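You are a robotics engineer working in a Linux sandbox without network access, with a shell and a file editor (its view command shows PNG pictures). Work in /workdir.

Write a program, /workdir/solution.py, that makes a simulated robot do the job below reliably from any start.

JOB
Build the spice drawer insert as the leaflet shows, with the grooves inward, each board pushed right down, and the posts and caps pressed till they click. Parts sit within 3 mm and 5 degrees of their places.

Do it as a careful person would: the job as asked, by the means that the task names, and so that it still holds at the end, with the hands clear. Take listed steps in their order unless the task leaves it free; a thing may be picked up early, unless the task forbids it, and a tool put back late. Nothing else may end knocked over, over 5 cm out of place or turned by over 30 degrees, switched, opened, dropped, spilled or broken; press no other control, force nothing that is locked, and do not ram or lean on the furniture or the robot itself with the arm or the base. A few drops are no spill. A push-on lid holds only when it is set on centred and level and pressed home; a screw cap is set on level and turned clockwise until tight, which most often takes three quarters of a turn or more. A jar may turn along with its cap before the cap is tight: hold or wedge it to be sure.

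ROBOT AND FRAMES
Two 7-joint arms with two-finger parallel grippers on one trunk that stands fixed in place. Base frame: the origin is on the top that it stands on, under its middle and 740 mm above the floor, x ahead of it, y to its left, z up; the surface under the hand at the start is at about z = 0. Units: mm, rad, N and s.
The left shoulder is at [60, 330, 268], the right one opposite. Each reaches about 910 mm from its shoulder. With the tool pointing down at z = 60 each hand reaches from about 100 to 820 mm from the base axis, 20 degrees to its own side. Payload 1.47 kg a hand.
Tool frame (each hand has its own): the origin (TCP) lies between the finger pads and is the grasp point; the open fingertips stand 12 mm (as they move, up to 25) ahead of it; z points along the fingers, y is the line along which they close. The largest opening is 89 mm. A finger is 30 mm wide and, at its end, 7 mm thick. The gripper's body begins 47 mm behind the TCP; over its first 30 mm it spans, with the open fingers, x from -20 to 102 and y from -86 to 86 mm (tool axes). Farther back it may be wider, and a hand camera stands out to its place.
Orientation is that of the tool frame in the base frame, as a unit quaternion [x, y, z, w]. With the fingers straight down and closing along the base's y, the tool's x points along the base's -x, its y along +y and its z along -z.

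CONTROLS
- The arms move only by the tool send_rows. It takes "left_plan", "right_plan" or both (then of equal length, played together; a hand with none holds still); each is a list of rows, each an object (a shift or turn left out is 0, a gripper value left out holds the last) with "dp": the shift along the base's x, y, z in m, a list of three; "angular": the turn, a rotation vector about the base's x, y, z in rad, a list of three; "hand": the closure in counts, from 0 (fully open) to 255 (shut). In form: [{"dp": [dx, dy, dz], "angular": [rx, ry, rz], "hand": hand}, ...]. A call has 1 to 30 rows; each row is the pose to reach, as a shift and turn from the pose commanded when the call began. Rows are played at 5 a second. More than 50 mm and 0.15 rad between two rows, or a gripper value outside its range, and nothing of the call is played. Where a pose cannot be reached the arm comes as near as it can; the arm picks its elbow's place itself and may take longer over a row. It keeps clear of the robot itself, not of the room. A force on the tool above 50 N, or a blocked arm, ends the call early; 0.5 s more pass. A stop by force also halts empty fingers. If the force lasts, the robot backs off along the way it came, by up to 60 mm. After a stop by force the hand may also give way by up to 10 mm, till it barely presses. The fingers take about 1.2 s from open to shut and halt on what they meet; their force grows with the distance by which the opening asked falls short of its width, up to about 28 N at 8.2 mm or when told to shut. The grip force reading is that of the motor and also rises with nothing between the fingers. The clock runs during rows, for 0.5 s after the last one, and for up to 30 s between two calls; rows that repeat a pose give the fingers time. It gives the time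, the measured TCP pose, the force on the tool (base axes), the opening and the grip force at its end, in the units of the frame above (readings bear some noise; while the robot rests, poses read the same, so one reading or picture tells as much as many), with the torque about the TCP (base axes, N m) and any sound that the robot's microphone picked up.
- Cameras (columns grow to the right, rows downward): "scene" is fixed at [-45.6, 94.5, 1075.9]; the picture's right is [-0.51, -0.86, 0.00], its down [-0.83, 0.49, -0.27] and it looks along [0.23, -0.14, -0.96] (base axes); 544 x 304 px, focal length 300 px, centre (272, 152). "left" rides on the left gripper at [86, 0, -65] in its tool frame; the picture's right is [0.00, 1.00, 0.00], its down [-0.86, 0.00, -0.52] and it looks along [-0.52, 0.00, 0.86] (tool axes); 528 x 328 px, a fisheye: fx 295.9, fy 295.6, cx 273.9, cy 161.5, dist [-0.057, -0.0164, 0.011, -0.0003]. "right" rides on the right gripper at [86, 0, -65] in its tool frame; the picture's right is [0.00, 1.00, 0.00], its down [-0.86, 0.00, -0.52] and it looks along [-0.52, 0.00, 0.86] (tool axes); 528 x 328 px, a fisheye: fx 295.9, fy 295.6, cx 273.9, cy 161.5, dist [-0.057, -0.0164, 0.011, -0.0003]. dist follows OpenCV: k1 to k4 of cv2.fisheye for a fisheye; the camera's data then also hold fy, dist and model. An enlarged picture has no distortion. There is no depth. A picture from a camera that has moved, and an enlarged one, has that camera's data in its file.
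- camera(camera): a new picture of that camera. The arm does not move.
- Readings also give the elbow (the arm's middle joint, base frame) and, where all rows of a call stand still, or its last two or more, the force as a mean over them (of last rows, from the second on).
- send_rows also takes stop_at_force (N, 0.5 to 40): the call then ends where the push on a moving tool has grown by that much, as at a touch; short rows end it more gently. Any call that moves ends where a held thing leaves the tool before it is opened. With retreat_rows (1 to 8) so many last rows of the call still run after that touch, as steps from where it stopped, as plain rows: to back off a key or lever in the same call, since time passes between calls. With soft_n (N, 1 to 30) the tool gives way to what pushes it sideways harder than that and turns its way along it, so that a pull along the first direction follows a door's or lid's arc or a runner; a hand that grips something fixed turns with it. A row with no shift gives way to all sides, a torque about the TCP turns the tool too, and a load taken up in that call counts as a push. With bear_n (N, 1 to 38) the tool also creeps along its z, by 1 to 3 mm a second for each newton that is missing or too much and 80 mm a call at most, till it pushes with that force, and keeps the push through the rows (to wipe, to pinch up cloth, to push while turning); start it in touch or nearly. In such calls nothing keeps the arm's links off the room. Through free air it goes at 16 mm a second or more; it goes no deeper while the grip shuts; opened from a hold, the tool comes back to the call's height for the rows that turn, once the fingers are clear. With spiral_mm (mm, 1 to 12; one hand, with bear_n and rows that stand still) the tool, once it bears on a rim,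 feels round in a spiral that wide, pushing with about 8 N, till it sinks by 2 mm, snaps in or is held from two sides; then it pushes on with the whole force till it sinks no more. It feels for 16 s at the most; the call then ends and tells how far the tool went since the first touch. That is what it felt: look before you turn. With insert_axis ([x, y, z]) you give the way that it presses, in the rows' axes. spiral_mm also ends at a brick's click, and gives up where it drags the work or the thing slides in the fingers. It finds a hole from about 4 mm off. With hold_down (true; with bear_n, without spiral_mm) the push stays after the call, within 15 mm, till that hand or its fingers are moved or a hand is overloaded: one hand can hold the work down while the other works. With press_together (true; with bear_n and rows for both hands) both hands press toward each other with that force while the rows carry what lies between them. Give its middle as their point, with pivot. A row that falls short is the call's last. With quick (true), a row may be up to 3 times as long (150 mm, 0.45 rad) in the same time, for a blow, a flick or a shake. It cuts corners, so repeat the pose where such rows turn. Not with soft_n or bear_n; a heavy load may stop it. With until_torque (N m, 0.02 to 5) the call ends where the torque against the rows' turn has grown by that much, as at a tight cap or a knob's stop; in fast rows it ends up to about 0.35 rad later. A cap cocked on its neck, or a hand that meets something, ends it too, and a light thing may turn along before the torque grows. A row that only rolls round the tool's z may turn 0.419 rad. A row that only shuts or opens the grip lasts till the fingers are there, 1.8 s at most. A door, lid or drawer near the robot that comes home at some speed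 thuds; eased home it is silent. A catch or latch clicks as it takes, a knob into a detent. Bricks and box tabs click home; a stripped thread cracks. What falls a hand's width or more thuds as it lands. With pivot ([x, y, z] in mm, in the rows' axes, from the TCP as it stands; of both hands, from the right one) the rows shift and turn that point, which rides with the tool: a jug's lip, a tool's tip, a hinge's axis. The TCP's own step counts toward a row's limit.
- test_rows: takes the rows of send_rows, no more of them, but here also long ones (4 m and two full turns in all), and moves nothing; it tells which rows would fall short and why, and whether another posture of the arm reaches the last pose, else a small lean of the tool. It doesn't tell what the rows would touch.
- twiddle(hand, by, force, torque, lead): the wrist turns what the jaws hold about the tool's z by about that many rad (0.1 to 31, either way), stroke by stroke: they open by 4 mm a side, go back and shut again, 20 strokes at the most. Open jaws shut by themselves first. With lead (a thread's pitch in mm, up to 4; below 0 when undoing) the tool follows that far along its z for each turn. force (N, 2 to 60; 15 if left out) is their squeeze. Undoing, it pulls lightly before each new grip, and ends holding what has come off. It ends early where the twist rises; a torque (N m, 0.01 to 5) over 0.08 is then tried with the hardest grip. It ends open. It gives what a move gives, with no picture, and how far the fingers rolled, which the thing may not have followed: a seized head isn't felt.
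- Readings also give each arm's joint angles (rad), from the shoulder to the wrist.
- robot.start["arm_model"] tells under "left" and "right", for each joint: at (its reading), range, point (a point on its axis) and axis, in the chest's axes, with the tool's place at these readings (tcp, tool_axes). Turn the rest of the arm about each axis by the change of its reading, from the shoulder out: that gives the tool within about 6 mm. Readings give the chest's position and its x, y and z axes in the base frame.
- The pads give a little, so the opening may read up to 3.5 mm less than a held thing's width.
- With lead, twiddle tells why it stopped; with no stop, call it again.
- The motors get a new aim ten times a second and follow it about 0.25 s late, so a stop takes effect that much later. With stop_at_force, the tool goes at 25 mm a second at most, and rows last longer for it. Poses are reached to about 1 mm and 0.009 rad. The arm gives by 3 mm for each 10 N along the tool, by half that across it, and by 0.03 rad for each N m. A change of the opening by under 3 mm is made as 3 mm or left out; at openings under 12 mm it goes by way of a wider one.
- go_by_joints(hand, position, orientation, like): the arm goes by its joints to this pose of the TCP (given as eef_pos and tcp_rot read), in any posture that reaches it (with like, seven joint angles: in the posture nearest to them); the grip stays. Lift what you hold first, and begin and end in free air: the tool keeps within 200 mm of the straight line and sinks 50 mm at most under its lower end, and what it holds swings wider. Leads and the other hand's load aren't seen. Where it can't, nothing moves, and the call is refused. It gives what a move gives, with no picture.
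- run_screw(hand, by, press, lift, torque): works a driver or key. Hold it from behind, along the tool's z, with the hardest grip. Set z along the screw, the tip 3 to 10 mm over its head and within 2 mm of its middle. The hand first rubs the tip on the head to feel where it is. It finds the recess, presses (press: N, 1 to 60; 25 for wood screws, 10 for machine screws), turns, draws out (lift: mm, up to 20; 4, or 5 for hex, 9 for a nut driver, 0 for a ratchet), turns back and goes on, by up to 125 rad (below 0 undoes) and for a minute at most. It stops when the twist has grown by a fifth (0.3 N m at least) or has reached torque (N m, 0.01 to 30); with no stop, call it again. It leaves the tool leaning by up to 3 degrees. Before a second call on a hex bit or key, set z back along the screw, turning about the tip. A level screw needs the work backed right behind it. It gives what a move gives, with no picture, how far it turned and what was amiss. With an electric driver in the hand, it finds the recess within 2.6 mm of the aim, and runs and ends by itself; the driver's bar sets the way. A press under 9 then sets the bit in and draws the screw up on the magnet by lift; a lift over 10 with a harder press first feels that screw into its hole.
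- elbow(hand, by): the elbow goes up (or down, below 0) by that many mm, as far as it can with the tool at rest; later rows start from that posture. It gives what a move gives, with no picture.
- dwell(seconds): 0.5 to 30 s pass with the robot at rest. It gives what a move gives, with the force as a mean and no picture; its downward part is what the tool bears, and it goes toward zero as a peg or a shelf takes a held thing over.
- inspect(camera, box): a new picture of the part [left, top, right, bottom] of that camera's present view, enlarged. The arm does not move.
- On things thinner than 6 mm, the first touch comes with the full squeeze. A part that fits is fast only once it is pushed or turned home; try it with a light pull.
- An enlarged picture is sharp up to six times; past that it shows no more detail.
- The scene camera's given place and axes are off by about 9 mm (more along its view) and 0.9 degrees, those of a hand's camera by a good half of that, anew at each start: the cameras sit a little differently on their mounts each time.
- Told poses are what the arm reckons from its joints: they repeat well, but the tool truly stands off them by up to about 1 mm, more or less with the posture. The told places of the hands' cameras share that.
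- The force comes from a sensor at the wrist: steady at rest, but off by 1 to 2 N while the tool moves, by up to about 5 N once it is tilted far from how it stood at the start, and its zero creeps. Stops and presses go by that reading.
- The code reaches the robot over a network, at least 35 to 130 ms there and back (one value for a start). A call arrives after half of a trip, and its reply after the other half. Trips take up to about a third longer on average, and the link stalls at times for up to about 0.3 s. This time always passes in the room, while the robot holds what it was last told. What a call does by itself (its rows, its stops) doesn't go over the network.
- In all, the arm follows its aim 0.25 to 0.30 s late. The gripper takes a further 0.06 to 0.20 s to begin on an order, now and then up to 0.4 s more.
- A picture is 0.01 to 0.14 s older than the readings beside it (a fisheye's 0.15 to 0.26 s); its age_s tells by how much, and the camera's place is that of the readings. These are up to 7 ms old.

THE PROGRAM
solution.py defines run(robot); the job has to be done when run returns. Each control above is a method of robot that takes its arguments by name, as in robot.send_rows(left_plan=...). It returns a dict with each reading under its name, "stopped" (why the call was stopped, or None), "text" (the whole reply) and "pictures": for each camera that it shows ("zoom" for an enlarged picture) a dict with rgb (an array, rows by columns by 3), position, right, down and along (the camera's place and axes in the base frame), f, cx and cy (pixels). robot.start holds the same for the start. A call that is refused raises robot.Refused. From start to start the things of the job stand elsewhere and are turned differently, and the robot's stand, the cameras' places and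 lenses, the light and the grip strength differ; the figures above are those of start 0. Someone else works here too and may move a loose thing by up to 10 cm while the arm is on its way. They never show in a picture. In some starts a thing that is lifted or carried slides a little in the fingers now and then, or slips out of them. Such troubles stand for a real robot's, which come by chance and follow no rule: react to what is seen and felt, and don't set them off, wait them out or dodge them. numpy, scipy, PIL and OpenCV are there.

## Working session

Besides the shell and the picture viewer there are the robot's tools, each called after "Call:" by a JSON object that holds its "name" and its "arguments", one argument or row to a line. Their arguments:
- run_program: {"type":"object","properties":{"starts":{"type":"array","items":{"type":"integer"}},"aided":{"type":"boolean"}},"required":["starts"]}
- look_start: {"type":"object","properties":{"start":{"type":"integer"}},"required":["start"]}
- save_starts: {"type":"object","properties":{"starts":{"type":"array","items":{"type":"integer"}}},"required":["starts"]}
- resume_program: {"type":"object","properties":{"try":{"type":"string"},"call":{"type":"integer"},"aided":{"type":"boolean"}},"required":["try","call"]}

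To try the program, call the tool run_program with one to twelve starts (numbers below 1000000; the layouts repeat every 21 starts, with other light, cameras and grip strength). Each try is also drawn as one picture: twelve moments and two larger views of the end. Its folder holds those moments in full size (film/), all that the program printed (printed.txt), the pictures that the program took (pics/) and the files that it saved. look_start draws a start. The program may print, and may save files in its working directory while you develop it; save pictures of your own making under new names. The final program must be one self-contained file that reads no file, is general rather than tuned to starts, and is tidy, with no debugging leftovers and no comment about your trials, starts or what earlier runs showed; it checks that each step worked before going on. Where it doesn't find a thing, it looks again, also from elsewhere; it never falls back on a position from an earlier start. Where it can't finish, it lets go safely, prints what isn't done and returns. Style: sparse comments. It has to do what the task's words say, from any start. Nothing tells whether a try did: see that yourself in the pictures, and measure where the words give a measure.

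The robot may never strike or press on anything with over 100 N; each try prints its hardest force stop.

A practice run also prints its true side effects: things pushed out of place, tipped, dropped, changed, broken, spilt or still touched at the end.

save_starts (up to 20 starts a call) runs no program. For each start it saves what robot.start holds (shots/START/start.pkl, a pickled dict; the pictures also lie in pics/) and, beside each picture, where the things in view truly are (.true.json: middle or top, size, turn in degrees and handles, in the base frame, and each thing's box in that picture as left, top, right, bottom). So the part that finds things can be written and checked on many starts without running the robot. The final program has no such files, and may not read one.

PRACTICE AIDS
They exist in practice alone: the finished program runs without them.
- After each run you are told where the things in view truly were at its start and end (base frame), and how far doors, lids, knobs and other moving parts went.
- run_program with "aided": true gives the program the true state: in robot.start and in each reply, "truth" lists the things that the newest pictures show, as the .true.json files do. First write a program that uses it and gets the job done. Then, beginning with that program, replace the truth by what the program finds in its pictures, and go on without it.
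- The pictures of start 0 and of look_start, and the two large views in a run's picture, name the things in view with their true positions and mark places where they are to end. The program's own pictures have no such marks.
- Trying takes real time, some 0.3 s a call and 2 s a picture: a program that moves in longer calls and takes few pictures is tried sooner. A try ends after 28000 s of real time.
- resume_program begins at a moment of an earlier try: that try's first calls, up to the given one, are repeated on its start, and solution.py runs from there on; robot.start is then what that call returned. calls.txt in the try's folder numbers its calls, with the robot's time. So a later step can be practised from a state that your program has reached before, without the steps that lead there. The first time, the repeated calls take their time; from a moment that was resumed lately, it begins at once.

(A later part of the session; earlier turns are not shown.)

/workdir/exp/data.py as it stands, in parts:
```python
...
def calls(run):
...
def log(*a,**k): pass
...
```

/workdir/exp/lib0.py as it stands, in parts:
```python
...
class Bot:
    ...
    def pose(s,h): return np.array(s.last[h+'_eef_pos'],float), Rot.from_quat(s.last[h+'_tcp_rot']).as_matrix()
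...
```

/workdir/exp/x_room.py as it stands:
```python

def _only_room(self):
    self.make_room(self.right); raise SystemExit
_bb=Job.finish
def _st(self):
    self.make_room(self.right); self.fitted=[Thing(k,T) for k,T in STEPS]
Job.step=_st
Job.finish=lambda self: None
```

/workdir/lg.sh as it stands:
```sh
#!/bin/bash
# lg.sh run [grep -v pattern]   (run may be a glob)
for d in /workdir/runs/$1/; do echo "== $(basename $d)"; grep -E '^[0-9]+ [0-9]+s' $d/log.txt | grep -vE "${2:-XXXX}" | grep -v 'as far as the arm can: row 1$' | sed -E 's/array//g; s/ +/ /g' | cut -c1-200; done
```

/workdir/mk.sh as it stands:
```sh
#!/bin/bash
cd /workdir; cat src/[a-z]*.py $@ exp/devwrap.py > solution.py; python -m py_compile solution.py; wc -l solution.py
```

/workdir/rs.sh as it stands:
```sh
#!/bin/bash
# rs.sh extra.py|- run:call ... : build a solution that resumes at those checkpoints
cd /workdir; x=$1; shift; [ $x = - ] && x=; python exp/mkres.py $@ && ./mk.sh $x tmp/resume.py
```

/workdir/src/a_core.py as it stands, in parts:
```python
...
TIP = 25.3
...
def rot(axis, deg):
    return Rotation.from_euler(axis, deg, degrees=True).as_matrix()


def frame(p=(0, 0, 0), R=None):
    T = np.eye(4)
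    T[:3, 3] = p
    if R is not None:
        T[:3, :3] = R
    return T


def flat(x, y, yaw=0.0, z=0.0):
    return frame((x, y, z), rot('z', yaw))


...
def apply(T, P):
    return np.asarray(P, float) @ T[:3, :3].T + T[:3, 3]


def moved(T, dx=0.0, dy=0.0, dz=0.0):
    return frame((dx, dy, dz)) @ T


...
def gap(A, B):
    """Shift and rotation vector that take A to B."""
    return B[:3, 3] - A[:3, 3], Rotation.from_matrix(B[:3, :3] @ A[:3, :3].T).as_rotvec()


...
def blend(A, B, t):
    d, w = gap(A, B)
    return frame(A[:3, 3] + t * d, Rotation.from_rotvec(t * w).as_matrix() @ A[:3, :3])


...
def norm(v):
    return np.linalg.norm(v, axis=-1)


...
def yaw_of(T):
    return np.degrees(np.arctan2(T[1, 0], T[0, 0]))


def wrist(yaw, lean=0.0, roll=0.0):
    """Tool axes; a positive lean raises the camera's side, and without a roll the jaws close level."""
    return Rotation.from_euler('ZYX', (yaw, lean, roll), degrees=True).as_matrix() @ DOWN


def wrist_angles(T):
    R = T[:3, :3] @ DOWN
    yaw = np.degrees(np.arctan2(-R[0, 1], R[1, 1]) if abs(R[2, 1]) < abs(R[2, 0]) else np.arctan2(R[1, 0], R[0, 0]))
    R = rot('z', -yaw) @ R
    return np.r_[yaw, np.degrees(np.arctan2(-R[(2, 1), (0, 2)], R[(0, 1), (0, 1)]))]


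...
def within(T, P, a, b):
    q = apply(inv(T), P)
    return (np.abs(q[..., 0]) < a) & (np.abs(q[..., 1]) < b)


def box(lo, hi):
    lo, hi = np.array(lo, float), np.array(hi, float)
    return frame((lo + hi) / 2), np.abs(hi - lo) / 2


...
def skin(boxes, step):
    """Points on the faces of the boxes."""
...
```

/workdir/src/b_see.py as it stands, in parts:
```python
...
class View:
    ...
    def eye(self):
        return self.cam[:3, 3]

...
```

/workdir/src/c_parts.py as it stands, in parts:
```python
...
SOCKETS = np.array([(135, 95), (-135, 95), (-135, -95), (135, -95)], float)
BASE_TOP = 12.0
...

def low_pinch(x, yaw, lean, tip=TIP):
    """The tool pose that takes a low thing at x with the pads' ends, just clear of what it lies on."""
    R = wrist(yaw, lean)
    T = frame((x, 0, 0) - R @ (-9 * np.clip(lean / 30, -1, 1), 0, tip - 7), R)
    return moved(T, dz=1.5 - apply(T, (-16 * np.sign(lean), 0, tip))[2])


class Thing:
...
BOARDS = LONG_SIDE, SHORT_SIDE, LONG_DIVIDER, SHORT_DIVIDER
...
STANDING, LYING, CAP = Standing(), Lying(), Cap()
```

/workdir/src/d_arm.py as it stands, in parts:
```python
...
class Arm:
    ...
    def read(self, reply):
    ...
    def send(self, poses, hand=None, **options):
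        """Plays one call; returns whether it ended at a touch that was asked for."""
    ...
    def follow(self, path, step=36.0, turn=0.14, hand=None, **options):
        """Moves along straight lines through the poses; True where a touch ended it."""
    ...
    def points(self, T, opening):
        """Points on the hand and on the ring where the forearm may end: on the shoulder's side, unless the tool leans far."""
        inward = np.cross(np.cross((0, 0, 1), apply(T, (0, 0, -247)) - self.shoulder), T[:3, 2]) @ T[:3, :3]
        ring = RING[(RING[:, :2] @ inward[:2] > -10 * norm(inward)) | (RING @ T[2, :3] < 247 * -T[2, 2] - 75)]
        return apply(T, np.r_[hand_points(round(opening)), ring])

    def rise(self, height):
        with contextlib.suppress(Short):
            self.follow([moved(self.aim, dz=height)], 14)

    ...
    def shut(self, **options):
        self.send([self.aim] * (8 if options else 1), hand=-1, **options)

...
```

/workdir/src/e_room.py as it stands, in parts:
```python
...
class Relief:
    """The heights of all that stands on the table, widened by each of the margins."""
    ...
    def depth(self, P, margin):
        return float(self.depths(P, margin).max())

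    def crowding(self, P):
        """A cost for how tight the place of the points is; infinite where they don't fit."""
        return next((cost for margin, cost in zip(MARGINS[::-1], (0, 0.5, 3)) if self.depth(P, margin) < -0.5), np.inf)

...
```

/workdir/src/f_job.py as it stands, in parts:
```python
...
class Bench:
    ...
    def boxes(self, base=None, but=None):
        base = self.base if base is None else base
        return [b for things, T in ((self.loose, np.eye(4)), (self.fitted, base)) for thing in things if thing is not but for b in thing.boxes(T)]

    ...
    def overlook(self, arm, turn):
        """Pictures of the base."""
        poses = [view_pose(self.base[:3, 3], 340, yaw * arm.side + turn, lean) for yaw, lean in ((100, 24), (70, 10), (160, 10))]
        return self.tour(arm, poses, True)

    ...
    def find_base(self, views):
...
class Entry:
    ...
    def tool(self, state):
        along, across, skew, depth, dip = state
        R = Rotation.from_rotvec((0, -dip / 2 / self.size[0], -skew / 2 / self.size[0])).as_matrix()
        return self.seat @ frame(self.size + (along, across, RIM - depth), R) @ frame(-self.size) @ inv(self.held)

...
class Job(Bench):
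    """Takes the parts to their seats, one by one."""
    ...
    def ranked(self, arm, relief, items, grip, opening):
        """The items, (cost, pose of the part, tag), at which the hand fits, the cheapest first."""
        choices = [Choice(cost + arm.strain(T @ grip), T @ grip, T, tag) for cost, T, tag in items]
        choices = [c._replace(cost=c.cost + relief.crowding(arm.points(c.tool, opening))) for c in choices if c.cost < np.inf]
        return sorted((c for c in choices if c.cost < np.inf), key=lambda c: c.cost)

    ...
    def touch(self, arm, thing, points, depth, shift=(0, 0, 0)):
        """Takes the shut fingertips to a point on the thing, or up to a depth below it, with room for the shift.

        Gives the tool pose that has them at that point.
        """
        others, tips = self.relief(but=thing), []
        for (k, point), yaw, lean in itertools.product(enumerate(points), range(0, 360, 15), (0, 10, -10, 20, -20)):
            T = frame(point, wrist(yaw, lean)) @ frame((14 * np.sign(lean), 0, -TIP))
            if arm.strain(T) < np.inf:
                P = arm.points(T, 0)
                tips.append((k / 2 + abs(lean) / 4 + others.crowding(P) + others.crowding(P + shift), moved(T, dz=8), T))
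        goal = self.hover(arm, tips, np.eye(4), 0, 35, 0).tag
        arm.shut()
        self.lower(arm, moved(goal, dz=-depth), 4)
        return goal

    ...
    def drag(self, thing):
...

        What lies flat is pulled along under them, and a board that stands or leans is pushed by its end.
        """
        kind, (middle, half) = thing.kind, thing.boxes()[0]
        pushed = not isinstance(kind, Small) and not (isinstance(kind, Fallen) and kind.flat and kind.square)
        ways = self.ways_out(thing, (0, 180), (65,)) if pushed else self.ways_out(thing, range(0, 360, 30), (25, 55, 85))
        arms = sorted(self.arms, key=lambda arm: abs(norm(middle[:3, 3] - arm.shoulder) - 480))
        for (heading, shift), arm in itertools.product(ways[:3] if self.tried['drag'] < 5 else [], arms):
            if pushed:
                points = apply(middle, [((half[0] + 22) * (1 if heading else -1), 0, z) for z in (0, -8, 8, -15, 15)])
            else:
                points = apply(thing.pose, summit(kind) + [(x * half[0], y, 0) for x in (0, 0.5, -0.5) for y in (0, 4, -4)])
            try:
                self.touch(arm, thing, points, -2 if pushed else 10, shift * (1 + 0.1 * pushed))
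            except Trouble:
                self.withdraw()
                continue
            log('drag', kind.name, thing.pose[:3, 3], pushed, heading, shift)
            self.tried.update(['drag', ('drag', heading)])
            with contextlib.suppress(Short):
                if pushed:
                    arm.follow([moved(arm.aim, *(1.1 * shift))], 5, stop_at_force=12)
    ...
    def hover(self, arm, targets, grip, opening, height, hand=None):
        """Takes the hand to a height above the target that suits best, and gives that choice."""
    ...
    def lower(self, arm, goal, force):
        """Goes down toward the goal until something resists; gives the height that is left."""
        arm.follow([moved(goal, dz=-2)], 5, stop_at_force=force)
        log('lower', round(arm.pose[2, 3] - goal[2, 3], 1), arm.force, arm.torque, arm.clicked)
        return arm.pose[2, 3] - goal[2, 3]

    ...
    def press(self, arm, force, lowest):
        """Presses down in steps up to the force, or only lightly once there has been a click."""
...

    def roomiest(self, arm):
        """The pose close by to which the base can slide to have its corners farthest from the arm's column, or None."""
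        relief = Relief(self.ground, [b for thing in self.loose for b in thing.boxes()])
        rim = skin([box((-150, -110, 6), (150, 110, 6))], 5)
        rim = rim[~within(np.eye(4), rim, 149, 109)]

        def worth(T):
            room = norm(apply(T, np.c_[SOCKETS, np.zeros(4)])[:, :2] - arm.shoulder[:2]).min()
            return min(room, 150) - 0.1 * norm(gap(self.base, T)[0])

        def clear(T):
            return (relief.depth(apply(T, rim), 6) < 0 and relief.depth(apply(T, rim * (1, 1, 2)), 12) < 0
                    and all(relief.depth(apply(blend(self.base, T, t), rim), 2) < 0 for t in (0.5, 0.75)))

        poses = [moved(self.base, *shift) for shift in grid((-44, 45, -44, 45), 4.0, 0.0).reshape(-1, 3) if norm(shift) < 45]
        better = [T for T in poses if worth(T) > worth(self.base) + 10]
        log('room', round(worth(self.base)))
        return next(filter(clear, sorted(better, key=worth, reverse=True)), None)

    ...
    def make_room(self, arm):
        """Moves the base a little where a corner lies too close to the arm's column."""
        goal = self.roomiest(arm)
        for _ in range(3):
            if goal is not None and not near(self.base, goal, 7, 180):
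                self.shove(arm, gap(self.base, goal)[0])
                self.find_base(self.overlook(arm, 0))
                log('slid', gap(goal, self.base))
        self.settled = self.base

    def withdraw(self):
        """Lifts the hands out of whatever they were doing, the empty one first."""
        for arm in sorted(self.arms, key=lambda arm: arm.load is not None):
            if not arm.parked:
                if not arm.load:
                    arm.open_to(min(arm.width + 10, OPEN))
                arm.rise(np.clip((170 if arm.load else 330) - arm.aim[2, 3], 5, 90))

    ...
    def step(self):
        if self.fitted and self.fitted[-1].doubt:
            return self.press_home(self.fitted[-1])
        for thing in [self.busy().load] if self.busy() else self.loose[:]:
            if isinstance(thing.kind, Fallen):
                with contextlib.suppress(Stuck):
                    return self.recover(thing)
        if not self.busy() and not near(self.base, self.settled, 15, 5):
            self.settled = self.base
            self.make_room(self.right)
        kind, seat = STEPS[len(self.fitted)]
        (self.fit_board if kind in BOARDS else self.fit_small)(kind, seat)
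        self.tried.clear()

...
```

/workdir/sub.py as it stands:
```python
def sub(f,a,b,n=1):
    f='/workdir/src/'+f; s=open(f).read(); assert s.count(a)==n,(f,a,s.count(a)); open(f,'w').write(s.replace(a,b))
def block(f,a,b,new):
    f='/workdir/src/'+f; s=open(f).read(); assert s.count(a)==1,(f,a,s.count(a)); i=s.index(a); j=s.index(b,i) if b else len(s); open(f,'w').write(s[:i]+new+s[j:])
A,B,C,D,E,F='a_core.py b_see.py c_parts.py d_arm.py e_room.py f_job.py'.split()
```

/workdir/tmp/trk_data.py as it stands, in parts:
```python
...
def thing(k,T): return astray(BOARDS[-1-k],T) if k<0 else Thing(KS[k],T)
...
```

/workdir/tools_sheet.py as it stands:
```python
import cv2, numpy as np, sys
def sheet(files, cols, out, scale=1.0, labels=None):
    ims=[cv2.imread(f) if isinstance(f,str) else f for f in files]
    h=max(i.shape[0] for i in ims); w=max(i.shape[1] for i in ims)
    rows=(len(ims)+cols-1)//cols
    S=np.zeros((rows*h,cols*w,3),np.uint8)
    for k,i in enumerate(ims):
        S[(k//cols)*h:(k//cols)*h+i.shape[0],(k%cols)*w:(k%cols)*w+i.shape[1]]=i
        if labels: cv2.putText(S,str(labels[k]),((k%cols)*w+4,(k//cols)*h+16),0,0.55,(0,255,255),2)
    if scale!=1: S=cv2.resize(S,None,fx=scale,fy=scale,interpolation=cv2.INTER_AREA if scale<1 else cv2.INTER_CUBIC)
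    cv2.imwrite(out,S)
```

```bash
cd /workdir && cat exp/data.py; cat exp/mkres.py; cat exp/smoke.py | head -90
```

```text
import sys,glob,pickle,time,os
sys.path.insert(0,'/workdir')
for _f in sorted(glob.glob('/workdir/src/*.py')): exec(compile(open(_f).read(),_f,'exec'))
from tools_sheet import sheet
np.set_printoptions(precision=2, suppress=True, linewidth=220)
def calls(run):
    f=open(run+'/calls.pkl','rb'); out=[]
    while True:
        try: c=pickle.load(f)
        except Exception: return out
        if c[0]=='skip': out+=[out[0]]*c[1]; continue
        if isinstance(c[2],dict):
            if 'left_grip_width' in c[2]: last=c[2]
            else: c[2].update({k:v for k,v in last.items() if k.startswith(('left_','right_'))})
        out.append(c)
def pic(p): return dict(p,rgb=cv2.imdecode(p['rgb'],1))
def view_of(c,cams):
    n,kw,r=c; cam=kw['camera']; p=r['pictures'].get('zoom') or r['pictures'][cam]
    v=View(pic(p),cams[cam],r[cam+'_grip_width']); v.name=cam; v.truth=r.get('truth'); return v
TAGS='Rcal0 Rcal1 Rcal2 Rcal3 Rcal4 Rlong Rshort Rcap0 Rcap1 Lpost0 Lpost1 Lcal0 Lcal1 Lcal2'.split()
def survey(i):
    cs=calls(f'/workdir/runs/01{2 if i<10 else 3}_start{i}'); out={}; k=-1; cams={'left':Camera(),'right':Camera()}
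    for c in cs:
        if c[0]=='camera': k+=1; out[TAGS[k]]=view_of(c,cams); out[TAGS[k]].zooms=[]
        if c[0]=='inspect': out[TAGS[k]].zooms.append(view_of(c,cams))
    return out
def truth(V,name):
    out={}
    for v in V.values():
        for t in v.truth:
            if t['name']==name: out[tuple(t['centre'])]=t
    return list(out.values())
def ortho(v,x0,x1,y0,y1,res,z=0,image=None):
    X,Y=np.meshgrid(np.arange(x1,x0,-res),np.arange(y1,y0,-res),indexing='ij')
    P=np.stack([X,Y,0*X+z],-1); uv=v.px(P)
    return v.sample(v.rgb if image is None else image,uv),v.inside(uv)&~hidden(v.eye,P,v.blockers,2),P
def bgr(im): return np.ascontiguousarray(np.clip(im,0,255).astype(np.uint8)[...,::-1])
def draw(v,outline,T,scale=1,im=None,col=(0,0,255)):
    if im is None: im=cv2.resize(bgr(v.rgb),None,fx=scale,fy=scale,interpolation=cv2.INTER_CUBIC)
    for u in v.px(apply(T,outline.P)):
        if np.abs(u).max()<3000: cv2.circle(im,tuple(np.round(((u+.5)*scale-.5)*16).astype(int)),12,col,-1,cv2.LINE_AA,4)
    return im
def rectified(v,T,w,h,res,tick=1,gain=1.0):
    """picture on plane z=0 of frame T; x right, y up"""
    X,Y=np.meshgrid(np.arange(-w,w,res)+res/2,np.arange(h,-h,-res)-res/2)
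    P=apply(T,np.stack([X,Y,0*X],-1)); im=bgr(v.sample(v.rgb,v.px(P))*gain)
    H,W=im.shape[:2]
    for k in range(-int(w),int(w)+1,tick):
        x=int(round((k+w)/res)); cv2.line(im,(x,H-1),(x,H-(14 if k%5==0 else 6)),(0,255,255) if k else (0,0,255),1)
    for k in range(-int(h),int(h)+1,tick):
        y=int(round((h-k)/res)); cv2.line(im,(0,y),(14 if k%5==0 else 6,y),(0,255,255) if k else (0,0,255),1)
    return im
def profile(v,T,a,b,half=0.5,kind='bright',res=0.05):
    a,b=np.array(a,float),np.array(b,float); L=norm(b-a); u=(b-a)/L; n=np.cross(u,(0,0,1))
    s=np.arange(0,L,res); P=a+s[:,None,None]*u+np.linspace(-half,half,9)[:,None]*n
    y=v.sample(v[kind],v.px(apply(T,P))).mean(1); d=gaussian_filter1d(y,3,order=1)/res
    pk=[k for k in range(1,len(s)-1) if abs(d[k])>=abs(d[k-1]) and abs(d[k])>abs(d[k+1]) and abs(d[k])>0.15*np.abs(d).max()]
    return [(round(float((a+s[k]*u)@u),2),round(float(d[k]),2)) for k in pk]
def log(*a,**k): pass
def records(run):
    f=open(run+'/data.pkl','rb'); out=[]
    while True:
        try: out.append(pickle.load(f))
        except Exception: return out
def view_at(cs,n,mounts):
    while cs[n][0] not in ('camera','inspect'): n-=1
    cams={}
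    for k,(m,t) in mounts.items(): cams[k]=Camera(); cams[k].mount=m; cams[k].table=t
    return view_of(cs[n],cams)
KINDS={'Standing':STANDING,'Lying':LYING,'Cap':CAP}
# mkres.py run:call ... : writes tmp/resume.py with the states at those calls (checkpoints or 'found' records)
exec(open('/workdir/exp/data.py').read())
import base64,zlib
out={}
for a in sys.argv[1:]:
    run,n=a.split(':'); run='runs/'+run; n=int(n)
    if os.path.exists(f'{run}/ck_{n}.txt'): s=open(f'{run}/ck_{n}.txt').read()
    else:
        f=open(run+'/data.pkl','rb')
        while True:
            r=pickle.load(f)
            if r[0]==n and isinstance(r[2],dict): break
        s=base64.b64encode(zlib.compress(pickle.dumps(r[2]))).decode()
    cs=calls(run); k=n
    while 't' not in cs[k][2]: k-=1
    out[cs[k][2]['t']]=s; print(a,'resume at call',k,cs[k][0],cs[k][2]['t'])
open('tmp/resume.py','w').write('RESUME=%r\n'%out)
# runs the job from a checkpoint on a stub robot, to catch plain errors
exec(open('/workdir/exp/data.py').read())
import base64,zlib
run,n=sys.argv[1],sys.argv[2]
cs=calls(run); s=pickle.loads(zlib.decompress(base64.b64decode(open(f'{run}/ck_{n}.txt').read())))
KS=[STANDING,LYING,CAP,*BOARDS]
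last=[c for c in cs if c[0]=='camera'][-1]
def log(*a,data=None):
    if a[0] in('TROUBLE','slide','SETBACK','drag'): print(*a)
class Fake:
    Refused=KeyError
    def __init__(s): s.start=cs[0][2]; s.r=dict(cs[int(n)][2]); s.r['text']='heard: snap'; s.r['stopped']=None; s.calls=0
    def put(s,h,T): s.r[h+'_eef_pos']=T[:3,3]; s.r[h+'_tcp_rot']=Rotation.from_matrix(T[:3,:3]).as_quat(); s.r[h+'_joint angles']=[0]*7; s.r[h+'_elbow']=[0,0,500]; s.calls+=1; return dict(s.r)
    def send_rows(s,**k):
        h='left' if 'left_plan' in k else 'right'; rows=k[h+'_plan']; assert len(rows)<=30
        P=np.array([[0]*6]+[r['dp']+r['angular'] for r in rows]); assert norm(np.diff(P[:,:3],axis=0)).max()<0.05,P
        if 'hand' in rows[-1]: s.r[h+'_grip_width']=max(88.7-0.3495*rows[-1]['hand'],HOLD[0])
        a=job.arms[h=='right']
        return s.put(h,nudged(a.aim,np.r_[1000*P[-1,:3],P[-1,3:]]))
    def test_rows(s,**k): assert len(list(k.values())[0])<=30; s.calls+=1; return dict(text='every row is in reach')
    def go_by_joints(s,hand,position,orientation,like): return s.put(hand,frame(position,Rotation.from_quat(orientation).as_matrix()))
    def dwell(s,**k): return dict(s.r)
    def elbow(s,**k): return dict(s.r)
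WIDTH=[22]; HOLD=[0]
_g=Job.grasp
def g(job,arm,thing,grasp,**k):
    HOLD[0]=grasp.width
    try: return _g(job,arm,thing,grasp,**k)
    finally: HOLD[0]=0
Job.grasp=g
def look(arm):
    v=view_of(last,{last[1]['camera']:arm.camera}); v.told=arm.pose@LENS; v.tool=arm.pose; return v
Arm.look=look
Arm.zoom=lambda arm,view,*a,**k: view
def examine(self,arm,thing): WIDTH[0]=thing.kind.board.height if getattr(thing.kind,'flat',0) else thing.kind.width; return thing.pose
Bench.examine=examine; Bench.track=lambda *a,**k: True
_fit=fit
def fit(views,outline,T,*a,**k): return T,1.0
Entry.abut=lambda s: 0.0
robot=Fake(); robot.r['left_ft_force']=robot.r['right_ft_force']=[0,0,20]; job=Job(robot)
job.base,job.ground=s['base'],s['ground']
job.loose=[Thing(KS[k],T) for k,T in s['loose']]; job.fitted=[Thing(KS[k],T) for k,T in s['fitted']]
for a,d in zip(job.arms,s['arms']): a.camera.__dict__.update(d.pop('camera')); a.__dict__.update(d); a.offset=np.zeros(6)
_ho=Job.hand_over
def ho(job,g): WIDTH[0]=g.load.kind.width; print('hand over'); return _ho(job,g)
Job.hand_over=ho
if len(sys.argv)>3:
    t=next(t for t in job.loose if t.kind is LONG_DIVIDER); job.loose.remove(t); roll=float(sys.argv[3])
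    m=t.kind.body[0][0]; job.loose.append(astray(t.kind,job.base@frame((0,0,25*abs(np.cos(np.radians(roll)))+2.5),rot('x',roll))@inv(m)))
    print('drag',job.drag(next(t for t in job.loose if t.kind is CAP)), job.drag(job.loose[-1]))
Job.overlook=lambda *a: []; job.ready=True; Job.find_base=lambda *a: None; Job.take_stock=lambda *a: sys.exit("stock")
t=time.time(); job.build(); print('ok',len(job.fitted),robot.calls,'calls',round(time.time()-t),'s')
```

```bash
cd /workdir && cat > tmp/ed55.py <<'EOF'
import sys; sys.path.insert(0,'/workdir')
from sub import *
block(F,"    def roomiest(self, arm):","    def withdraw(self):",'''    def pushes(self, arm):
        """Fingertip poses beside the base, each with a shift through its middle that takes its corners away from the column."""
        relief, found = Relief(self.ground, [b for thing in self.loose for b in thing.boxes()]), []
        rim = skin([box((-150, -110, 6), (150, 110, 6))], 5)
        rim = rim[~within(np.eye(4), rim, 149, 109)]

        def room(T):
            return min(norm(apply(T, np.c_[SOCKETS, np.zeros(4)])[:, :2] - arm.shoulder[:2]).min(), 150)

        def clear(T):
            return (relief.depth(apply(T, rim), 6) < 0 and relief.depth(apply(T, rim * (1, 1, 2)), 12) < 0
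                    and all(relief.depth(apply(blend(self.base, T, t), rim), 2) < 0 for t in (0.5, 0.75)))

        log('room', round(room(self.base)))
        sides = ((0, 150), (90, 110), (180, 150), (270, 110)) if room(self.base) < 125 else ()
        for (side, half), slant, length in itertools.product(sides, (0, 12, -12, 24, -24), range(14, 45, 6)):
            edge, out = self.base @ flat(0, 0, side, 3 - BASE_TOP), rot('z', slant)[:, 0]
            shift = -length * edge[:3, :3] @ out
            gain = room(moved(self.base, *shift)) - room(self.base) - length / 10
            for yaw, lean in itertools.product((90, -90), (0, 10, -10, 20, -20)) if gain > 8 and clear(moved(self.base, *shift)) else ():
                T = edge @ tips_at(out * (half + 17) / out[0], yaw, lean)
                cost = abs(lean) / 10 + abs(slant) / 12 - gain / 3 + relief.crowding(arm.points(T, 0) + shift)
                found.append((cost, T, shift * (1 + 9 / length)))
        return found

    def make_room(self, arm):
        """Pushes the base a little with the shut fingertips where a corner lies too close to the arm's column."""
        for _ in range(2):
            self.settled, pushes = self.base, self.pushes(arm)
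            if not pushes:
                break
            _, T, _, shift = self.hover(arm, pushes, np.eye(4), 0, 30, 0)
            arm.shut()
            if self.lower(arm, moved(T, dz=2), 4) < 2:
                arm.follow([moved(arm.aim, *shift)], 5, stop_at_force=15)
                log('pushed', shift, gap(T, arm.pose)[0], arm.force)
                self.base = moved(self.base, *(gap(T, arm.pose)[0][:2] * (1 - 9 / norm(shift))))
            arm.follow([moved(arm.aim, *(-4 * shift / norm(shift)))])
            arm.rise(40)
            self.find_base(self.overlook(arm, 0))
        self.settled = self.base

''')
sub(F,"            T = frame(point, wrist(yaw, lean)) @ frame((14 * np.sign(lean), 0, -TIP))\n","            T = tips_at(point, yaw, lean)\n")
sub(C,'''def low_pinch(''','''def tips_at(point, yaw, lean):
    """The tool pose that has the lowest part of the shut fingertips at the point."""
    return frame(point, wrist(yaw, lean)) @ frame((14 * np.sign(lean), 0, -TIP))


def low_pinch(''')
sub(F,"""            self.settled = self.base
            self.make_room(self.right)""","""            self.make_room(self.right)""")
EOF
python tmp/ed55.py && cat > tmp/p1.py <<'EOF'
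exec(open('/workdir/exp/data.py').read())
import base64,zlib
KS=[STANDING,LYING,CAP,*BOARDS]
seen=set()
for run in sorted(glob.glob('runs/0[2-4]*_start*'),reverse=True):
    lay=int(run.split('start')[1])%21
    cks=sorted(glob.glob(run+'/ck_*.txt'),key=lambda f:int(f.split('ck_')[1][:-4]))
    if lay in seen or not cks or int(cks[0].split('ck_')[1][:-4])>130: continue
    try: s=pickle.loads(zlib.decompress(base64.b64decode(open(cks[0]).read())))
    except Exception as e: continue
    if s['fitted']: continue
    seen.add(lay)
    class R: start=pickle.load(open(run+'/calls.pkl','rb'))[2]
    job=Job(R); job.base,job.ground=s['base'],s['ground']; job.loose=[Thing(KS[k],T) for k,T in s['loose']]
    arm=job.right; room=lambda T: round(norm(apply(T, np.c_[SOCKETS, np.zeros(4)])[:, :2] - arm.shoulder[:2]).min())
    t=time.time(); p=job.pushes(arm); c=job.ranked(arm,job.relief(),p,np.eye(4),0)
    print(lay,run,job.base[:2,3],round(yaw_of(job.base)),'room',room(job.base),len(p),len(c),'%.1fs'%(time.time()-t))
    for k in c[:2]: print('     ',round(k.cost,1),k.tool[:3,3],wrist_angles(k.tool),k.tag,room(moved(job.base,*(k.tag*(1-9/norm(k.tag))))))
EOF
python tmp/p1.py
```

```text
16 runs/049_start58 [ 292.5  -200.67] 176 room 101 210 64 0.1s
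      -6.3 [ 273.37 -326.57   28.02] [175.59 -10.     0.  ] [ 4.07 52.84  0.  ] 129
      -5.8 [ 246.46 -324.49   28.02] [175.59 -10.     0.  ] [14.97 50.84  0.  ] 135
15 runs/049_start57 [ 242.89 -190.18] 86 room 80 290 92 0.2s
      -9.9 [ 115.88 -185.77   30.62] [-94.02 -20.    -0.  ] [52.87 -3.72  0.  ] 123
      -8.8 [ 117.78 -158.84   30.62] [-94.02 -20.    -0.  ] [ 50.94 -14.63   0.  ] 121
9 runs/049_start51 [ 314.72 -186.78] 105 room 198 0 0 0.0s
8 runs/049_start50 [ 250.08 -187.82] 87 room 89 200 81 0.1s
      -4.6 [ 123.02 -185.57   30.74] [-93.05 -20.    -0.  ] [34.95 -1.86  0.  ] 114
      -4.4 [ 125.77 -133.99   29.52] [-93.05 -10.     0.  ] [ 36.52 -18.64   0.  ] 116
7 runs/049_start49 [ 274.7  -190.57] 176 room 91 310 93 0.2s
      -7.4 [ 257.28 -316.72   29.42] [176.37 -10.    -0.  ] [ 3.36 52.89  0.  ] 124
      -6.0 [ 257.28 -316.72   29.42] [176.37 -10.    -0.  ] [ 2.98 46.91  0.  ] 119
6 runs/049_start48 [ 296.2  -186.75] 85 room 132 0 0 0.0s
5 runs/049_start47 [ 307.45 -168.06] 82 room 141 0 0 0.0s
4 runs/049_start46 [ 290.77 -166.62] 85 room 130 0 0 0.0s
3 runs/049_start45 [ 273.22 -185.73] 98 room 137 0 0 0.0s
2 runs/049_start44 [ 276.54 -168.95] 81 room 110 200 168 0.1s
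      -9.4 [ 149.69 -157.71   29.96] [-99.29 -10.     0.  ] [52.3  -8.56  0.  ] 149
      -9.0 [ 150.48 -152.88   31.18] [-99.29 -20.    -0.  ] [52.3  -8.56  0.  ] 149
1 runs/049_start43 [ 374.2  -178.14] 99 room 242 0 0 0.0s
0 runs/049_start42 [ 327.4  -196.35] 87 room 165 0 0 0.0s
17 runs/043_start38 [ 290.94 -187.79] 95 room 147 0 0 0.0s
14 runs/043_start35 [ 317.57 -186.99] 102 room 194 0 0 0.0s
13 runs/043_start34 [ 310.94 -181.52] 89 room 154 0 0 0.0s
11 runs/043_start32 [ 330.77 -167.43] 90 room 178 0 0 0.0s
10 runs/043_start31 [ 280.61 -166.73] 87 room 123 250 201 0.2s
      -5.6 [ 153.57 -163.58   31.3 ] [-93.45 -20.    -0.  ] [40.93 -2.47  0.  ] 153
      -5.4 [ 153.57 -163.58   31.3 ] [-93.45 -20.    -0.  ] [46.91 -2.83  0.  ] 159
12 runs/041_start33 [ 290.86 -176.18] 76 room 116 140 115 0.1s
      -8.1 [ 165.33 -154.71   29.64] [-103.94  -10.     -0.  ] [ 51.44 -12.77   0.  ] 153
      -7.6 [ 165.33 -154.71   29.64] [-103.94  -10.     -0.  ] [ 45.62 -11.32   0.  ] 148
19 runs/041_start19 [ 318.02 -177.75] 164 room 142 0 0 0.0s
18 runs/032_start18 [ 290.   -187.64] 78 room 113 190 90 0.1s
      -7.8 [ 164.8  -165.86   31.24] [-101.9  -20.     0. ] [45.99 -9.69  0.  ] 148
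      -7.6 [ 163.79 -170.64   30.03] [-101.9  -10.     0. ] [45.99 -9.69  0.  ] 148
```

```bash
cd /workdir && cat > tmp/ed56.py <<'EOF'
import sys; sys.path.insert(0,'/workdir')
from sub import *
sub(F,"""        return found

    def make_room""","""        return [(c.cost, c.tool, c.tag) for c in self.ranked(arm, self.relief(), found, np.eye(4), 0)]

    def make_room""")
sub(F,"def pushes(self, arm):","def pushes(self, arm, wanted):")
sub(F,"if room(self.base) < 125 else ()","if room(self.base) < wanted else ()")
sub(F,"""        for _ in range(2):
            self.settled, pushes = self.base, self.pushes(arm)""","""        for wanted in (125, 118, 110):
            self.settled, pushes = self.base, self.pushes(arm, wanted)""")
EOF
python tmp/ed56.py && ./rs.sh exp/x_room.py 049_start50:84 049_start44:81 049_start58:82 049_start57:84 049_start49:88
```

```text
049_start50:84 resume at call 83 dwell 103.0
049_start44:81 resume at call 80 dwell 101.4
049_start58:82 resume at call 81 dwell 107.8
049_start57:84 resume at call 83 dwell 102.9
049_start49:88 resume at call 87 dwell 111.0
2259 solution.py
```

Call:
{"name": "resume_program", "arguments": {
  "try": "049_start50",
  "call": 83,
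  "aided": true
}}

```text
start 50: the program ran to its end; ended at 126 s after 21 calls; force stops 0; side effects: none; picture: runs/058_start50/film.png
truly, at the start (base frame, mm): insert base middle [250.0, -188.0, 6.0], turned -93.0 degrees; long side middle [310.0, 55.0, 28.0], turned 0.0 degrees; short side middle [275.0, -380.0, 28.0], turned 0.0 degrees; long divider middle [310.0, 125.0, 25.0], turned 0.0 degrees; long side middle [310.0, 20.0, 28.0], turned 0.0 degrees; short side middle [275.0, -415.0, 28.0], turned -180.0 degrees; long divider middle [310.0, 90.0, 25.0], turned 0.0 degrees; short divider middle [275.0, -450.0, 25.0], turned 0.0 degrees; short divider middle [275.0, -485.0, 25.0], turned 0.0 degrees; short divider middle [275.0, -520.0, 25.0], turned 0.0 degrees; corner post middle [200.0, 190.0, 39.0], turned -90.0 degrees; post cap middle [237.0, -642.0, 8.0], turned -116.0 degrees; corner post middle [219.0, 272.0, 11.0], turned -13.0 degrees; post cap middle [361.0, -646.0, 8.0], turned 80.0 degrees; corner post middle [322.0, 245.0, 11.0], turned -6.0 degrees; post cap middle [404.0, -567.0, 8.0], turned -125.0 degrees
truly, at the end (base frame, mm): insert base middle [276.0, -159.0, 6.0], turned -92.0 degrees; long side middle [310.0, 55.0, 28.0], turned 0.0 degrees; short side middle [275.0, -380.0, 28.0], turned 0.0 degrees; long divider middle [310.0, 125.0, 25.0], turned 0.0 degrees; long side middle [310.0, 20.0, 28.0], turned 0.0 degrees; short side middle [275.0, -415.0, 28.0], turned -180.0 degrees; long divider middle [310.0, 90.0, 25.0], turned 0.0 degrees; short divider middle [275.0, -450.0, 25.0], turned 0.0 degrees; short divider middle [275.0, -485.0, 25.0], turned 0.0 degrees; short divider middle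 [275.0, -520.0, 25.0], turned 0.0 degrees; corner post middle [200.0, 190.0, 39.0], turned -90.0 degrees; post cap middle [237.0, -642.0, 8.0], turned -116.0 degrees; corner post middle [219.0, 272.0, 11.0], turned -13.0 degrees; post cap middle [361.0, -646.0, 8.0], turned 80.0 degrees; corner post middle [322.0, 245.0, 11.0], turned -6.0 degrees; post cap middle [404.0, -567.0, 8.0], turned -125.0 degrees
```

Call:
{"name": "resume_program", "arguments": {
  "try": "049_start58",
  "call": 81,
  "aided": true
}}

```text
start 58: the program ran to its end; ended at 133 s after 20 calls; force stops 0; side effects: none; picture: runs/059_start58/film.png
truly, at the start (base frame, mm): insert base middle [292.0, -201.0, 6.0], turned -4.0 degrees; long side middle [310.0, 55.0, 28.0], turned 0.0 degrees; short side middle [275.0, -380.0, 28.0], turned 0.0 degrees; long divider middle [310.0, 125.0, 25.0], turned 0.0 degrees; long side middle [310.0, 20.0, 28.0], turned 0.0 degrees; short side middle [275.0, -415.0, 28.0], turned -180.0 degrees; long divider middle [310.0, 90.0, 25.0], turned 0.0 degrees; short divider middle [275.0, -450.0, 25.0], turned 0.0 degrees; short divider middle [275.0, -485.0, 25.0], turned 0.0 degrees; short divider middle [275.0, -520.0, 25.0], turned 0.0 degrees; corner post middle [67.0, 184.0, 11.0], turned -57.0 degrees; corner post middle [345.0, 335.0, 11.0], turned -111.0 degrees; post cap middle [205.0, -592.0, 8.0], turned -76.0 degrees; corner post middle [395.0, 243.0, 11.0], turned 160.0 degrees; post cap middle [193.0, -641.0, 8.0], turned 64.0 degrees; corner post middle [380.0, 190.0, 39.0], turned -90.0 degrees
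truly, at the end (base frame, mm): insert base middle [296.0, -153.0, 6.0], turned -5.0 degrees; long side middle [310.0, 55.0, 28.0], turned 0.0 degrees; short side middle [275.0, -380.0, 28.0], turned 0.0 degrees; long divider middle [310.0, 125.0, 25.0], turned 0.0 degrees; long side middle [310.0, 20.0, 28.0], turned 0.0 degrees; short side middle [275.0, -415.0, 28.0], turned -180.0 degrees; long divider middle [310.0, 90.0, 25.0], turned 0.0 degrees; short divider middle [275.0, -450.0, 25.0], turned 0.0 degrees; short divider middle [275.0, -485.0, 25.0], turned 0.0 degrees; short divider middle [275.0, -520.0, 25.0], turned 0.0 degrees; corner post middle [67.0, 184.0, 11.0], turned -57.0 degrees; post cap middle [117.0, -628.0, 8.0], turned -162.0 degrees; corner post middle [345.0, 335.0, 11.0], turned -111.0 degrees; post cap middle [205.0, -592.0, 8.0], turned -76.0 degrees; corner post middle [395.0, 243.0, 11.0], turned 160.0 degrees; post cap middle [193.0, -641.0, 8.0], turned 64.0 degrees
```

```bash
cd /workdir && ./lg.sh 058_start50; ./lg.sh 059_start58
```

```text
== 058_start50
84 0s STEP 0 post
84 0s room 89
89 109s lower -1.7 [ 0.2 -0.2 -0.1] [ 0.04 0.02 -0.03] False
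90 111s pushed [34.95 -1.86 0. ] [35.13 -2. -0.03] [-1.1 -0.8 0.4]
105 126s base [-1.03 31.11 0. ] 1.4 [0.51, 1.0, 1.0, 1.0]
105 126s room 123
105 126s real 23 s, cpu 3 s
== 059_start58
82 0s STEP 0 post
82 0s room 101
87 115s lower -1.6 [-0.1 0.1 0. ] [-0.02 -0.01 0.01] False
88 118s pushed [ 4.07 52.84 0. ] [ 4.02 53.68 0.4 ] [ 0.1 0.2 -0.2]
102 133s base [1.57 4.38 0. ] -0.7 [1.0, 1.0, 1.0, 1.0]
102 133s room 135
102 133s real 27 s, cpu 2 s
```

```bash
cd /workdir && cat > tmp/ed57.py <<'EOF'
import sys; sys.path.insert(0,'/workdir')
from sub import *
sub(F,"shift * (1 + 9 / length)","shift * (1 + 5 / length)")
sub(F,"(1 - 9 / norm(shift))","(1 - 5 / norm(shift))")
EOF
python tmp/ed57.py; for a in 033_start11:106 041_start27:308 043_start25:237 043_start31:1457 043_start36:575; do r=${a%:*}; n=${a#*:}; echo "== $a"; grep -B4 -A2 "^$n .*STOP" runs/$r/log.txt | cut -c1-170; done; grep -c dragged runs/*/log.txt | grep -v ':0'
```

```text
== 033_start11:106
90 132s lower 1.6 [ 0.1 -0.6  0.8] [0.08 0.02 0.02] False
97 140s examine cap 1 (array([ 0.31, -1.19,  0.  ]), 0.0)
97 140s DRAG cap lean 20 N 8 [-15.    25.98   0.  ] [ 1.2 -3.3  8.8] [-14.69  24.79   0.  ]
104 151s lower -1.2 [-0.4  0.1  1.5] [-0.11  0.06  0.01] False
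106 155s STOP stopped in row 8 (left hand): the force on the tool passed its limit at 50 N (the readings are from after the stop); the commanded pose is now the measured 
106 155s FAILED stopped in row 8 (left hand): the force on the tool passed its limit at 50 N (the readings are from after the stop); the commanded pose is now the measure
113 171s GIVER right 270 (array([ 1.01,  0.86, -0.4 ]), array([-0.  , -0.  ,  0.01])) [-1.28 -0.92  2.24  2.49  0.11 -1.5  -0.9 ] [ 26.  -76.  420.2] [ 2.5 -0.1 -0.8]
== 041_start27:308
304 376s press 99.9 [-2.2  0.1 24.1] False
305 376s press 99.9 [-3.4 -1.2 28.6] False
306 377s press 99.9 [-2.6 -0.4 31.3] False
307 378s press 99.8 [-3.  -0.1 35.1] False
308 379s STOP stopped in row 1 (right hand): the force on the tool passed its limit at 65 N (the readings are from after the stop); the commanded pose is now the measured
308 379s     heard: snap
308 379s SETBACK stopped in row 1 (right hand): the force on the tool passed its limit at 65 N (the readings are from after the stop); the commanded pose is now the measu
== 043_start25:237
208 263s press 63.2 [-3.2 -0.1 20.1] True [ 0.  -0.3]
211 267s STEP 2 post
226 271s plan left post 24 [ 7.8  5.2 20. ] [ 20. 157.] [180.  15.   0.] [86. 15.  0.]
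232 282s examine post 1 (array([0.1 , 1.68, 0.  ]), 1.7)
237 290s STOP stopped in row 1 (left hand): the force on the tool passed its limit at 50 N (the readings are from after the stop); the commanded pose is now the measured 
237 290s SETBACK stopped in row 1 (left hand): the force on the tool passed its limit at 50 N (the readings are from after the stop); the commanded pose is now the measur
239 294s STEP 2 post
== 043_start31:1457
1414 1633s loose [('capC', 4), ('long dividerB', 2), ('long sideB', 2), ('postL', 1), ('short dividerB', 3), ('short sideB', 2)]
1414 1633s STEP 3 post
1455 1686s lower 2.4 [-1.   0.   0.6] [ 0.   -0.08  0.01] False
1455 1686s drag post [ 129.   -266.32    0.  ] False 330 [-35.35  42.13   0.  ]
1457 1689s STOP stopped in row 9 (right hand): the force on the tool passed its limit at 50 N (the readings are from after the stop); the commanded pose is now the measur
1457 1689s SETBACK stopped in row 9 (right hand): the force on the tool passed its limit at 50 N (the readings are from after the stop); the commanded pose is now the mea
1459 1692s STEP 3 post
== 043_start36:575
563 662s SETBACK the left hand cannot get to its place
568 670s lower 18.8 [-0.6  0.4  1.4] [ 0.04 -0.08 -0.02] False
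570 673s STEP 1 post
570 673s slide 99 138 (array([ 0., 16.,  0.]), array([0.  , 0.  , 0.31]))
575 684s STOP stopped in row 18 (right hand): the force on the tool passed its limit at 66 N (the readings are from after the stop); the commanded pose is now the measure
575 684s SETBACK stopped in row 18 (right hand): the force on the tool passed its limit at 66 N (the readings are from after the stop); the commanded pose is now the meas
577 693s STEP 1 post
runs/039_start8/log.txt:1
runs/040_start4/log.txt:1
runs/041_start15/log.txt:2
runs/041_start25/log.txt:2
runs/041_start27/log.txt:2
runs/043_start31/log.txt:5
runs/043_start36/log.txt:4
runs/045_start25/log.txt:2
runs/047_start36/log.txt:1
runs/049_start46/log.txt:2
runs/049_start51/log.txt:1
runs/049_start57/log.txt:1
```

```bash
cd /workdir && for r in 049_start46 049_start51 049_start57; do echo == $r; grep -B3 -A7 " drag " runs/$r/log.txt | cut -c1-150; done
```

```text
== 049_start46
329 400s press 62.4 [-4.4  0.1 25.3] True [-0.2  0. ]
334 405s STEP 3 post
396 430s lower -2.1 [ 0.1  0.2 -0.2] [-0.03  0.03  0.03] False
396 430s drag post [156.   275.87   0.  ] False 180 [-14.76 -83.71   0.  ]
398 436s dragged [138.1  197.67  29.07] [1.1 4.4 9.9]
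403 445s     left hand out of reach, approached as far as the arm can: row 1
407 445s plan right post 2 [ 3.1  3.  20.1] [141. 191.] [-100.   25.    0.] [-92.  25.   0.]
414 454s examine post 0 None
414 454s SETBACK a post is not where it was
416 456s     right hand out of reach, approached as far as the arm can: row 7 (row 7: the arm would meet the other arm; short by 12.0 mm and 0.0 rad)
449 497s base [ 0.04 -0.55  0.  ] 0.1 [0.99, 0.99, 0.99]
449 497s loose [('capC', 4), ('long dividerB', 2), ('long sideB', 2), ('postL', 1), ('short dividerB', 3), ('short sideB', 2)]
449 497s STEP 3 post
455 525s lower 6.3 [-0.3  0.3  0.8] [-0.12 -0.01  0.01] False
455 525s drag post [166.   162.55   0.  ] False 90 [-25.   0.   0.]
457 528s dragged [144.46 165.82  43.72] [3.1 0.4 6.8]
468 537s plan right post 0 [ 1.  3. 20.] [141. 163.] [-90.  -0.  -0.] [-152.   -0.   -0.]
473 543s examine post 1 (array([2.52, 3.55, 0.  ]), 7.0)
505 549s plan right post 5 [ 6.   3.3 20.1] [144. 166.] [-173.   -0.   -0.] [-92.  -0.  -0.]
512 557s examine post 1 (array([-0.33,  0.09,  0.  ]), 0.1)
518 564s grip post 75 74.9 [0.07 0.73 0.35] [-0.2  0.7  0.7]
531 574s lower 18.2 [-0.3  0.3  0.2] [-0.09 -0.05  0.  ] False
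== 049_start51
308 418s press 63.4 [-6.5 -2.6 23.8] True [0.5 0.1]
312 423s STEP 3 post
386 454s lower 10.0 [0.6 0.7 1. ] [-0.02  0.03  0.04] False
386 454s drag post [138.   245.17   0.  ] False 30 [ -9.55 -54.16   0.  ]
388 458s dragged [128.21 190.7   50.27] [2.5 2.7 9.7]
392 461s plan left post 0 [1.5 3.6 1.1] [120. 181.] [ 50. -22.   0.] [135.  68.  -0.]
398 469s examine post 1 (array([2.03, 2.93, 0.  ]), -3.9)
403 476s grip post 22 21.9 [ 0.11 -0.24  0.14] [0.7 0.6 0.9]
408 484s     left hand out of reach, approached as far as the arm can: row 1
409 487s lower 19.0 [0.4 0.7 0.7] [-0.15  0.1  -0.05] False
415 500s     left hand out of reach, approached as far as the arm can: row 1
== 049_start57
296 388s press 62.5 [-6.4  0.  28. ] True [-0.3 -0.2]
301 393s STEP 3 post
336 415s lower 9.4 [0.6 0.3 0.8] [-0.04  0.03  0.03] False
336 415s drag post [ 78.  228.9   0. ] False 150 [ 27.5  -47.63   0.  ]
338 419s dragged [115.23 179.58  49.78] [ 0.4  2.  14.1]
343 429s     left hand out of reach, approached as far as the arm can: row 1
347 429s plan right post 2 [ 3.1  0.7 20.4] [106. 181.] [-30.  25.   0.] [-67.  25.   0.]
354 438s examine post 1 (array([-3.7,  1.8,  0. ]), -0.6)
359 444s grip post 22 22.1 [ 0.02  0.39 -0.17] [-0.4 -1.4  0.2]
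364 452s lower 18.9 [-0.3 -1.   0.1] [ 0.14 -0.01 -0.03] False
370 454s plan right post 0 [2.  1.3 0.4] [ 275. -165.] [113.  45.   0.] [-127.  -45.    0.]
```

```bash
cd /workdir && cat > tmp/ed58.py <<'EOF'
import sys; sys.path.insert(0,'/workdir')
from sub import *
sub(F,'''                if pushed:
                    arm.follow([moved(arm.aim, *(1.1 * shift))], 5, stop_at_force=12)
                else:
                    arm.send([arm.aim] * 2, bear_n=8)
                    arm.follow([moved(arm.aim, *shift)], 4, bear_n=8)
''','''                if not pushed:
                    self.press(arm, 9, arm.pose[2, 3] - 5)
                arm.follow([moved(arm.aim, *(shift * (1 + 0.1 * pushed)))], 5, stop_at_force=12)
''')
EOF
python tmp/ed58.py; cat exp/x_posts.py; ./rs.sh exp/x_posts.py 049_start46:334 049_start51:312 049_start57:301; grep -n "bear_n" src/*.py
```

```text
# ---- harness: stop after the posts
_undone=Job.undone
Job.undone=lambda job: [] if len(job.fitted)==4 and not job.fitted[-1].doubt else _undone(job)
049_start46:334 resume at call 334 send_rows 404.8
049_start51:312 resume at call 312 send_rows 422.6
049_start57:301 resume at call 301 send_rows 393.2
2254 solution.py
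src/d_arm.py:47:        self.aim = self.pose if stop or short or options.keys() & {'bear_n', 'soft_n'} else poses[-1]
```

```bash
cd /workdir && python - <<'EOF'
from sub import *
sub(D,"options.keys() & {'bear_n', 'soft_n'}","'soft_n' in options")
EOF
./rs.sh exp/x_posts.py 049_start46:334 049_start51:312 049_start57:301
```

```text
049_start46:334 resume at call 334 send_rows 404.8
049_start51:312 resume at call 312 send_rows 422.6
049_start57:301 resume at call 301 send_rows 393.2
2254 solution.py
```

Call:
{"name": "resume_program", "arguments": {
  "try": "049_start46",
  "call": 334,
  "aided": true
}}

```text
start 46: the program ran to its end; ended at 694 s after 253 calls; force stops 0; side effects: none; picture: runs/060_start46/film.png
truly, at the start (base frame, mm): insert base middle [290.0, -166.0, 6.0], turned -95.0 degrees; long side middle [310.0, 55.0, 28.0], turned 0.0 degrees; short side middle [275.0, -380.0, 28.0], turned 0.0 degrees; long divider middle [310.0, 125.0, 25.0], turned 0.0 degrees; long side middle [310.0, 20.0, 28.0], turned 0.0 degrees; short side middle [275.0, -415.0, 28.0], turned -180.0 degrees; long divider middle [310.0, 90.0, 25.0], turned 0.0 degrees; short divider middle [275.0, -450.0, 25.0], turned 0.0 degrees; short divider middle [275.0, -485.0, 25.0], turned 0.0 degrees; short divider middle [275.0, -520.0, 25.0], turned 0.0 degrees; corner post middle [18.0, 159.0, 11.0], turned 77.0 degrees; post cap middle [77.0, -614.0, 8.0], turned 42.0 degrees; corner post middle [156.0, 278.0, 11.0], turned -117.0 degrees; post cap middle [157.0, -612.0, 8.0], turned -8.0 degrees; corner post middle [309.0, 255.0, 11.0], turned -97.0 degrees; post cap middle [298.0, -697.0, 8.0], turned 79.0 degrees
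truly, at the end (base frame, mm): insert base middle [317.0, -162.0, 6.0], turned -92.0 degrees; long side middle [310.0, 55.0, 28.0], turned 0.0 degrees; short side middle [275.0, -380.0, 28.0], turned 0.0 degrees; long divider middle [310.0, 125.0, 25.0], turned 0.0 degrees; long side middle [310.0, 20.0, 28.0], turned 0.0 degrees; short side middle [275.0, -415.0, 28.0], turned -180.0 degrees; long divider middle [310.0, 90.0, 25.0], turned 0.0 degrees; short divider middle [275.0, -450.0, 25.0], turned 0.0 degrees; short divider middle [275.0, -485.0, 25.0], turned 0.0 degrees; short divider middle [275.0, -520.0, 25.0], turned 0.0 degrees; corner post middle [407.0, -300.0, 39.0], turned 178.0 degrees; post cap middle [77.0, -614.0, 8.0], turned 42.0 degrees; corner post middle [417.0, -31.0, 39.0], turned -92.0 degrees; post cap middle [157.0, -612.0, 8.0], turned -8.0 degrees; corner post middle [227.0, -24.0, 39.0], turned 178.0 degrees; post cap middle [298.0, -697.0, 8.0], turned 79.0 degrees
setback: a post is not where it was
setback: a post is not where it was
the insert is built
```

Call:
{"name": "resume_program", "arguments": {
  "try": "049_start51",
  "call": 312,
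  "aided": true
}}

```text
start 51: the program ran to its end; ended at 575 s after 148 calls; force stops 0; side effects: none; picture: runs/061_start51/film.png
truly, at the start (base frame, mm): insert base middle [316.0, -186.0, 6.0], turned 105.0 degrees; long side middle [310.0, 55.0, 28.0], turned 0.0 degrees; short side middle [275.0, -380.0, 28.0], turned 0.0 degrees; long divider middle [310.0, 125.0, 25.0], turned 0.0 degrees; long side middle [310.0, 20.0, 28.0], turned 0.0 degrees; short side middle [275.0, -415.0, 28.0], turned -180.0 degrees; long divider middle [310.0, 90.0, 25.0], turned 0.0 degrees; short divider middle [275.0, -450.0, 25.0], turned 0.0 degrees; short divider middle [275.0, -485.0, 25.0], turned 0.0 degrees; short divider middle [275.0, -520.0, 25.0], turned 0.0 degrees; corner post middle [71.0, 114.0, 11.0], turned -120.0 degrees; post cap middle [290.0, -656.0, 8.0], turned -126.0 degrees; corner post middle [140.0, 248.0, 11.0], turned 32.0 degrees; post cap middle [125.0, -465.0, 8.0], turned -124.0 degrees; corner post middle [268.0, 271.0, 11.0], turned 175.0 degrees; post cap middle [401.0, -490.0, 8.0], turned -79.0 degrees
truly, at the end (base frame, mm): insert base middle [311.0, -190.0, 6.0], turned 104.0 degrees; long side middle [310.0, 55.0, 28.0], turned 0.0 degrees; short side middle [275.0, -380.0, 28.0], turned 0.0 degrees; long divider middle [310.0, 125.0, 25.0], turned 0.0 degrees; long side middle [310.0, 20.0, 28.0], turned 0.0 degrees; short side middle [275.0, -415.0, 28.0], turned -180.0 degrees; long divider middle [310.0, 90.0, 25.0], turned 0.0 degrees; short divider middle [275.0, -450.0, 25.0], turned 0.0 degrees; short divider middle [275.0, -485.0, 25.0], turned 0.0 degrees; short divider middle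 [275.0, -520.0, 25.0], turned 0.0 degrees; corner post middle [437.0, -297.0, 40.0], turned 15.0 degrees; post cap middle [290.0, -656.0, 8.0], turned -126.0 degrees; corner post middle [371.0, -36.0, 39.0], turned 104.0 degrees; post cap middle [125.0, -465.0, 8.0], turned -124.0 degrees; corner post middle [186.0, -82.0, 39.0], turned -166.0 degrees; post cap middle [401.0, -490.0, 8.0], turned -79.0 degrees
the insert is built
```

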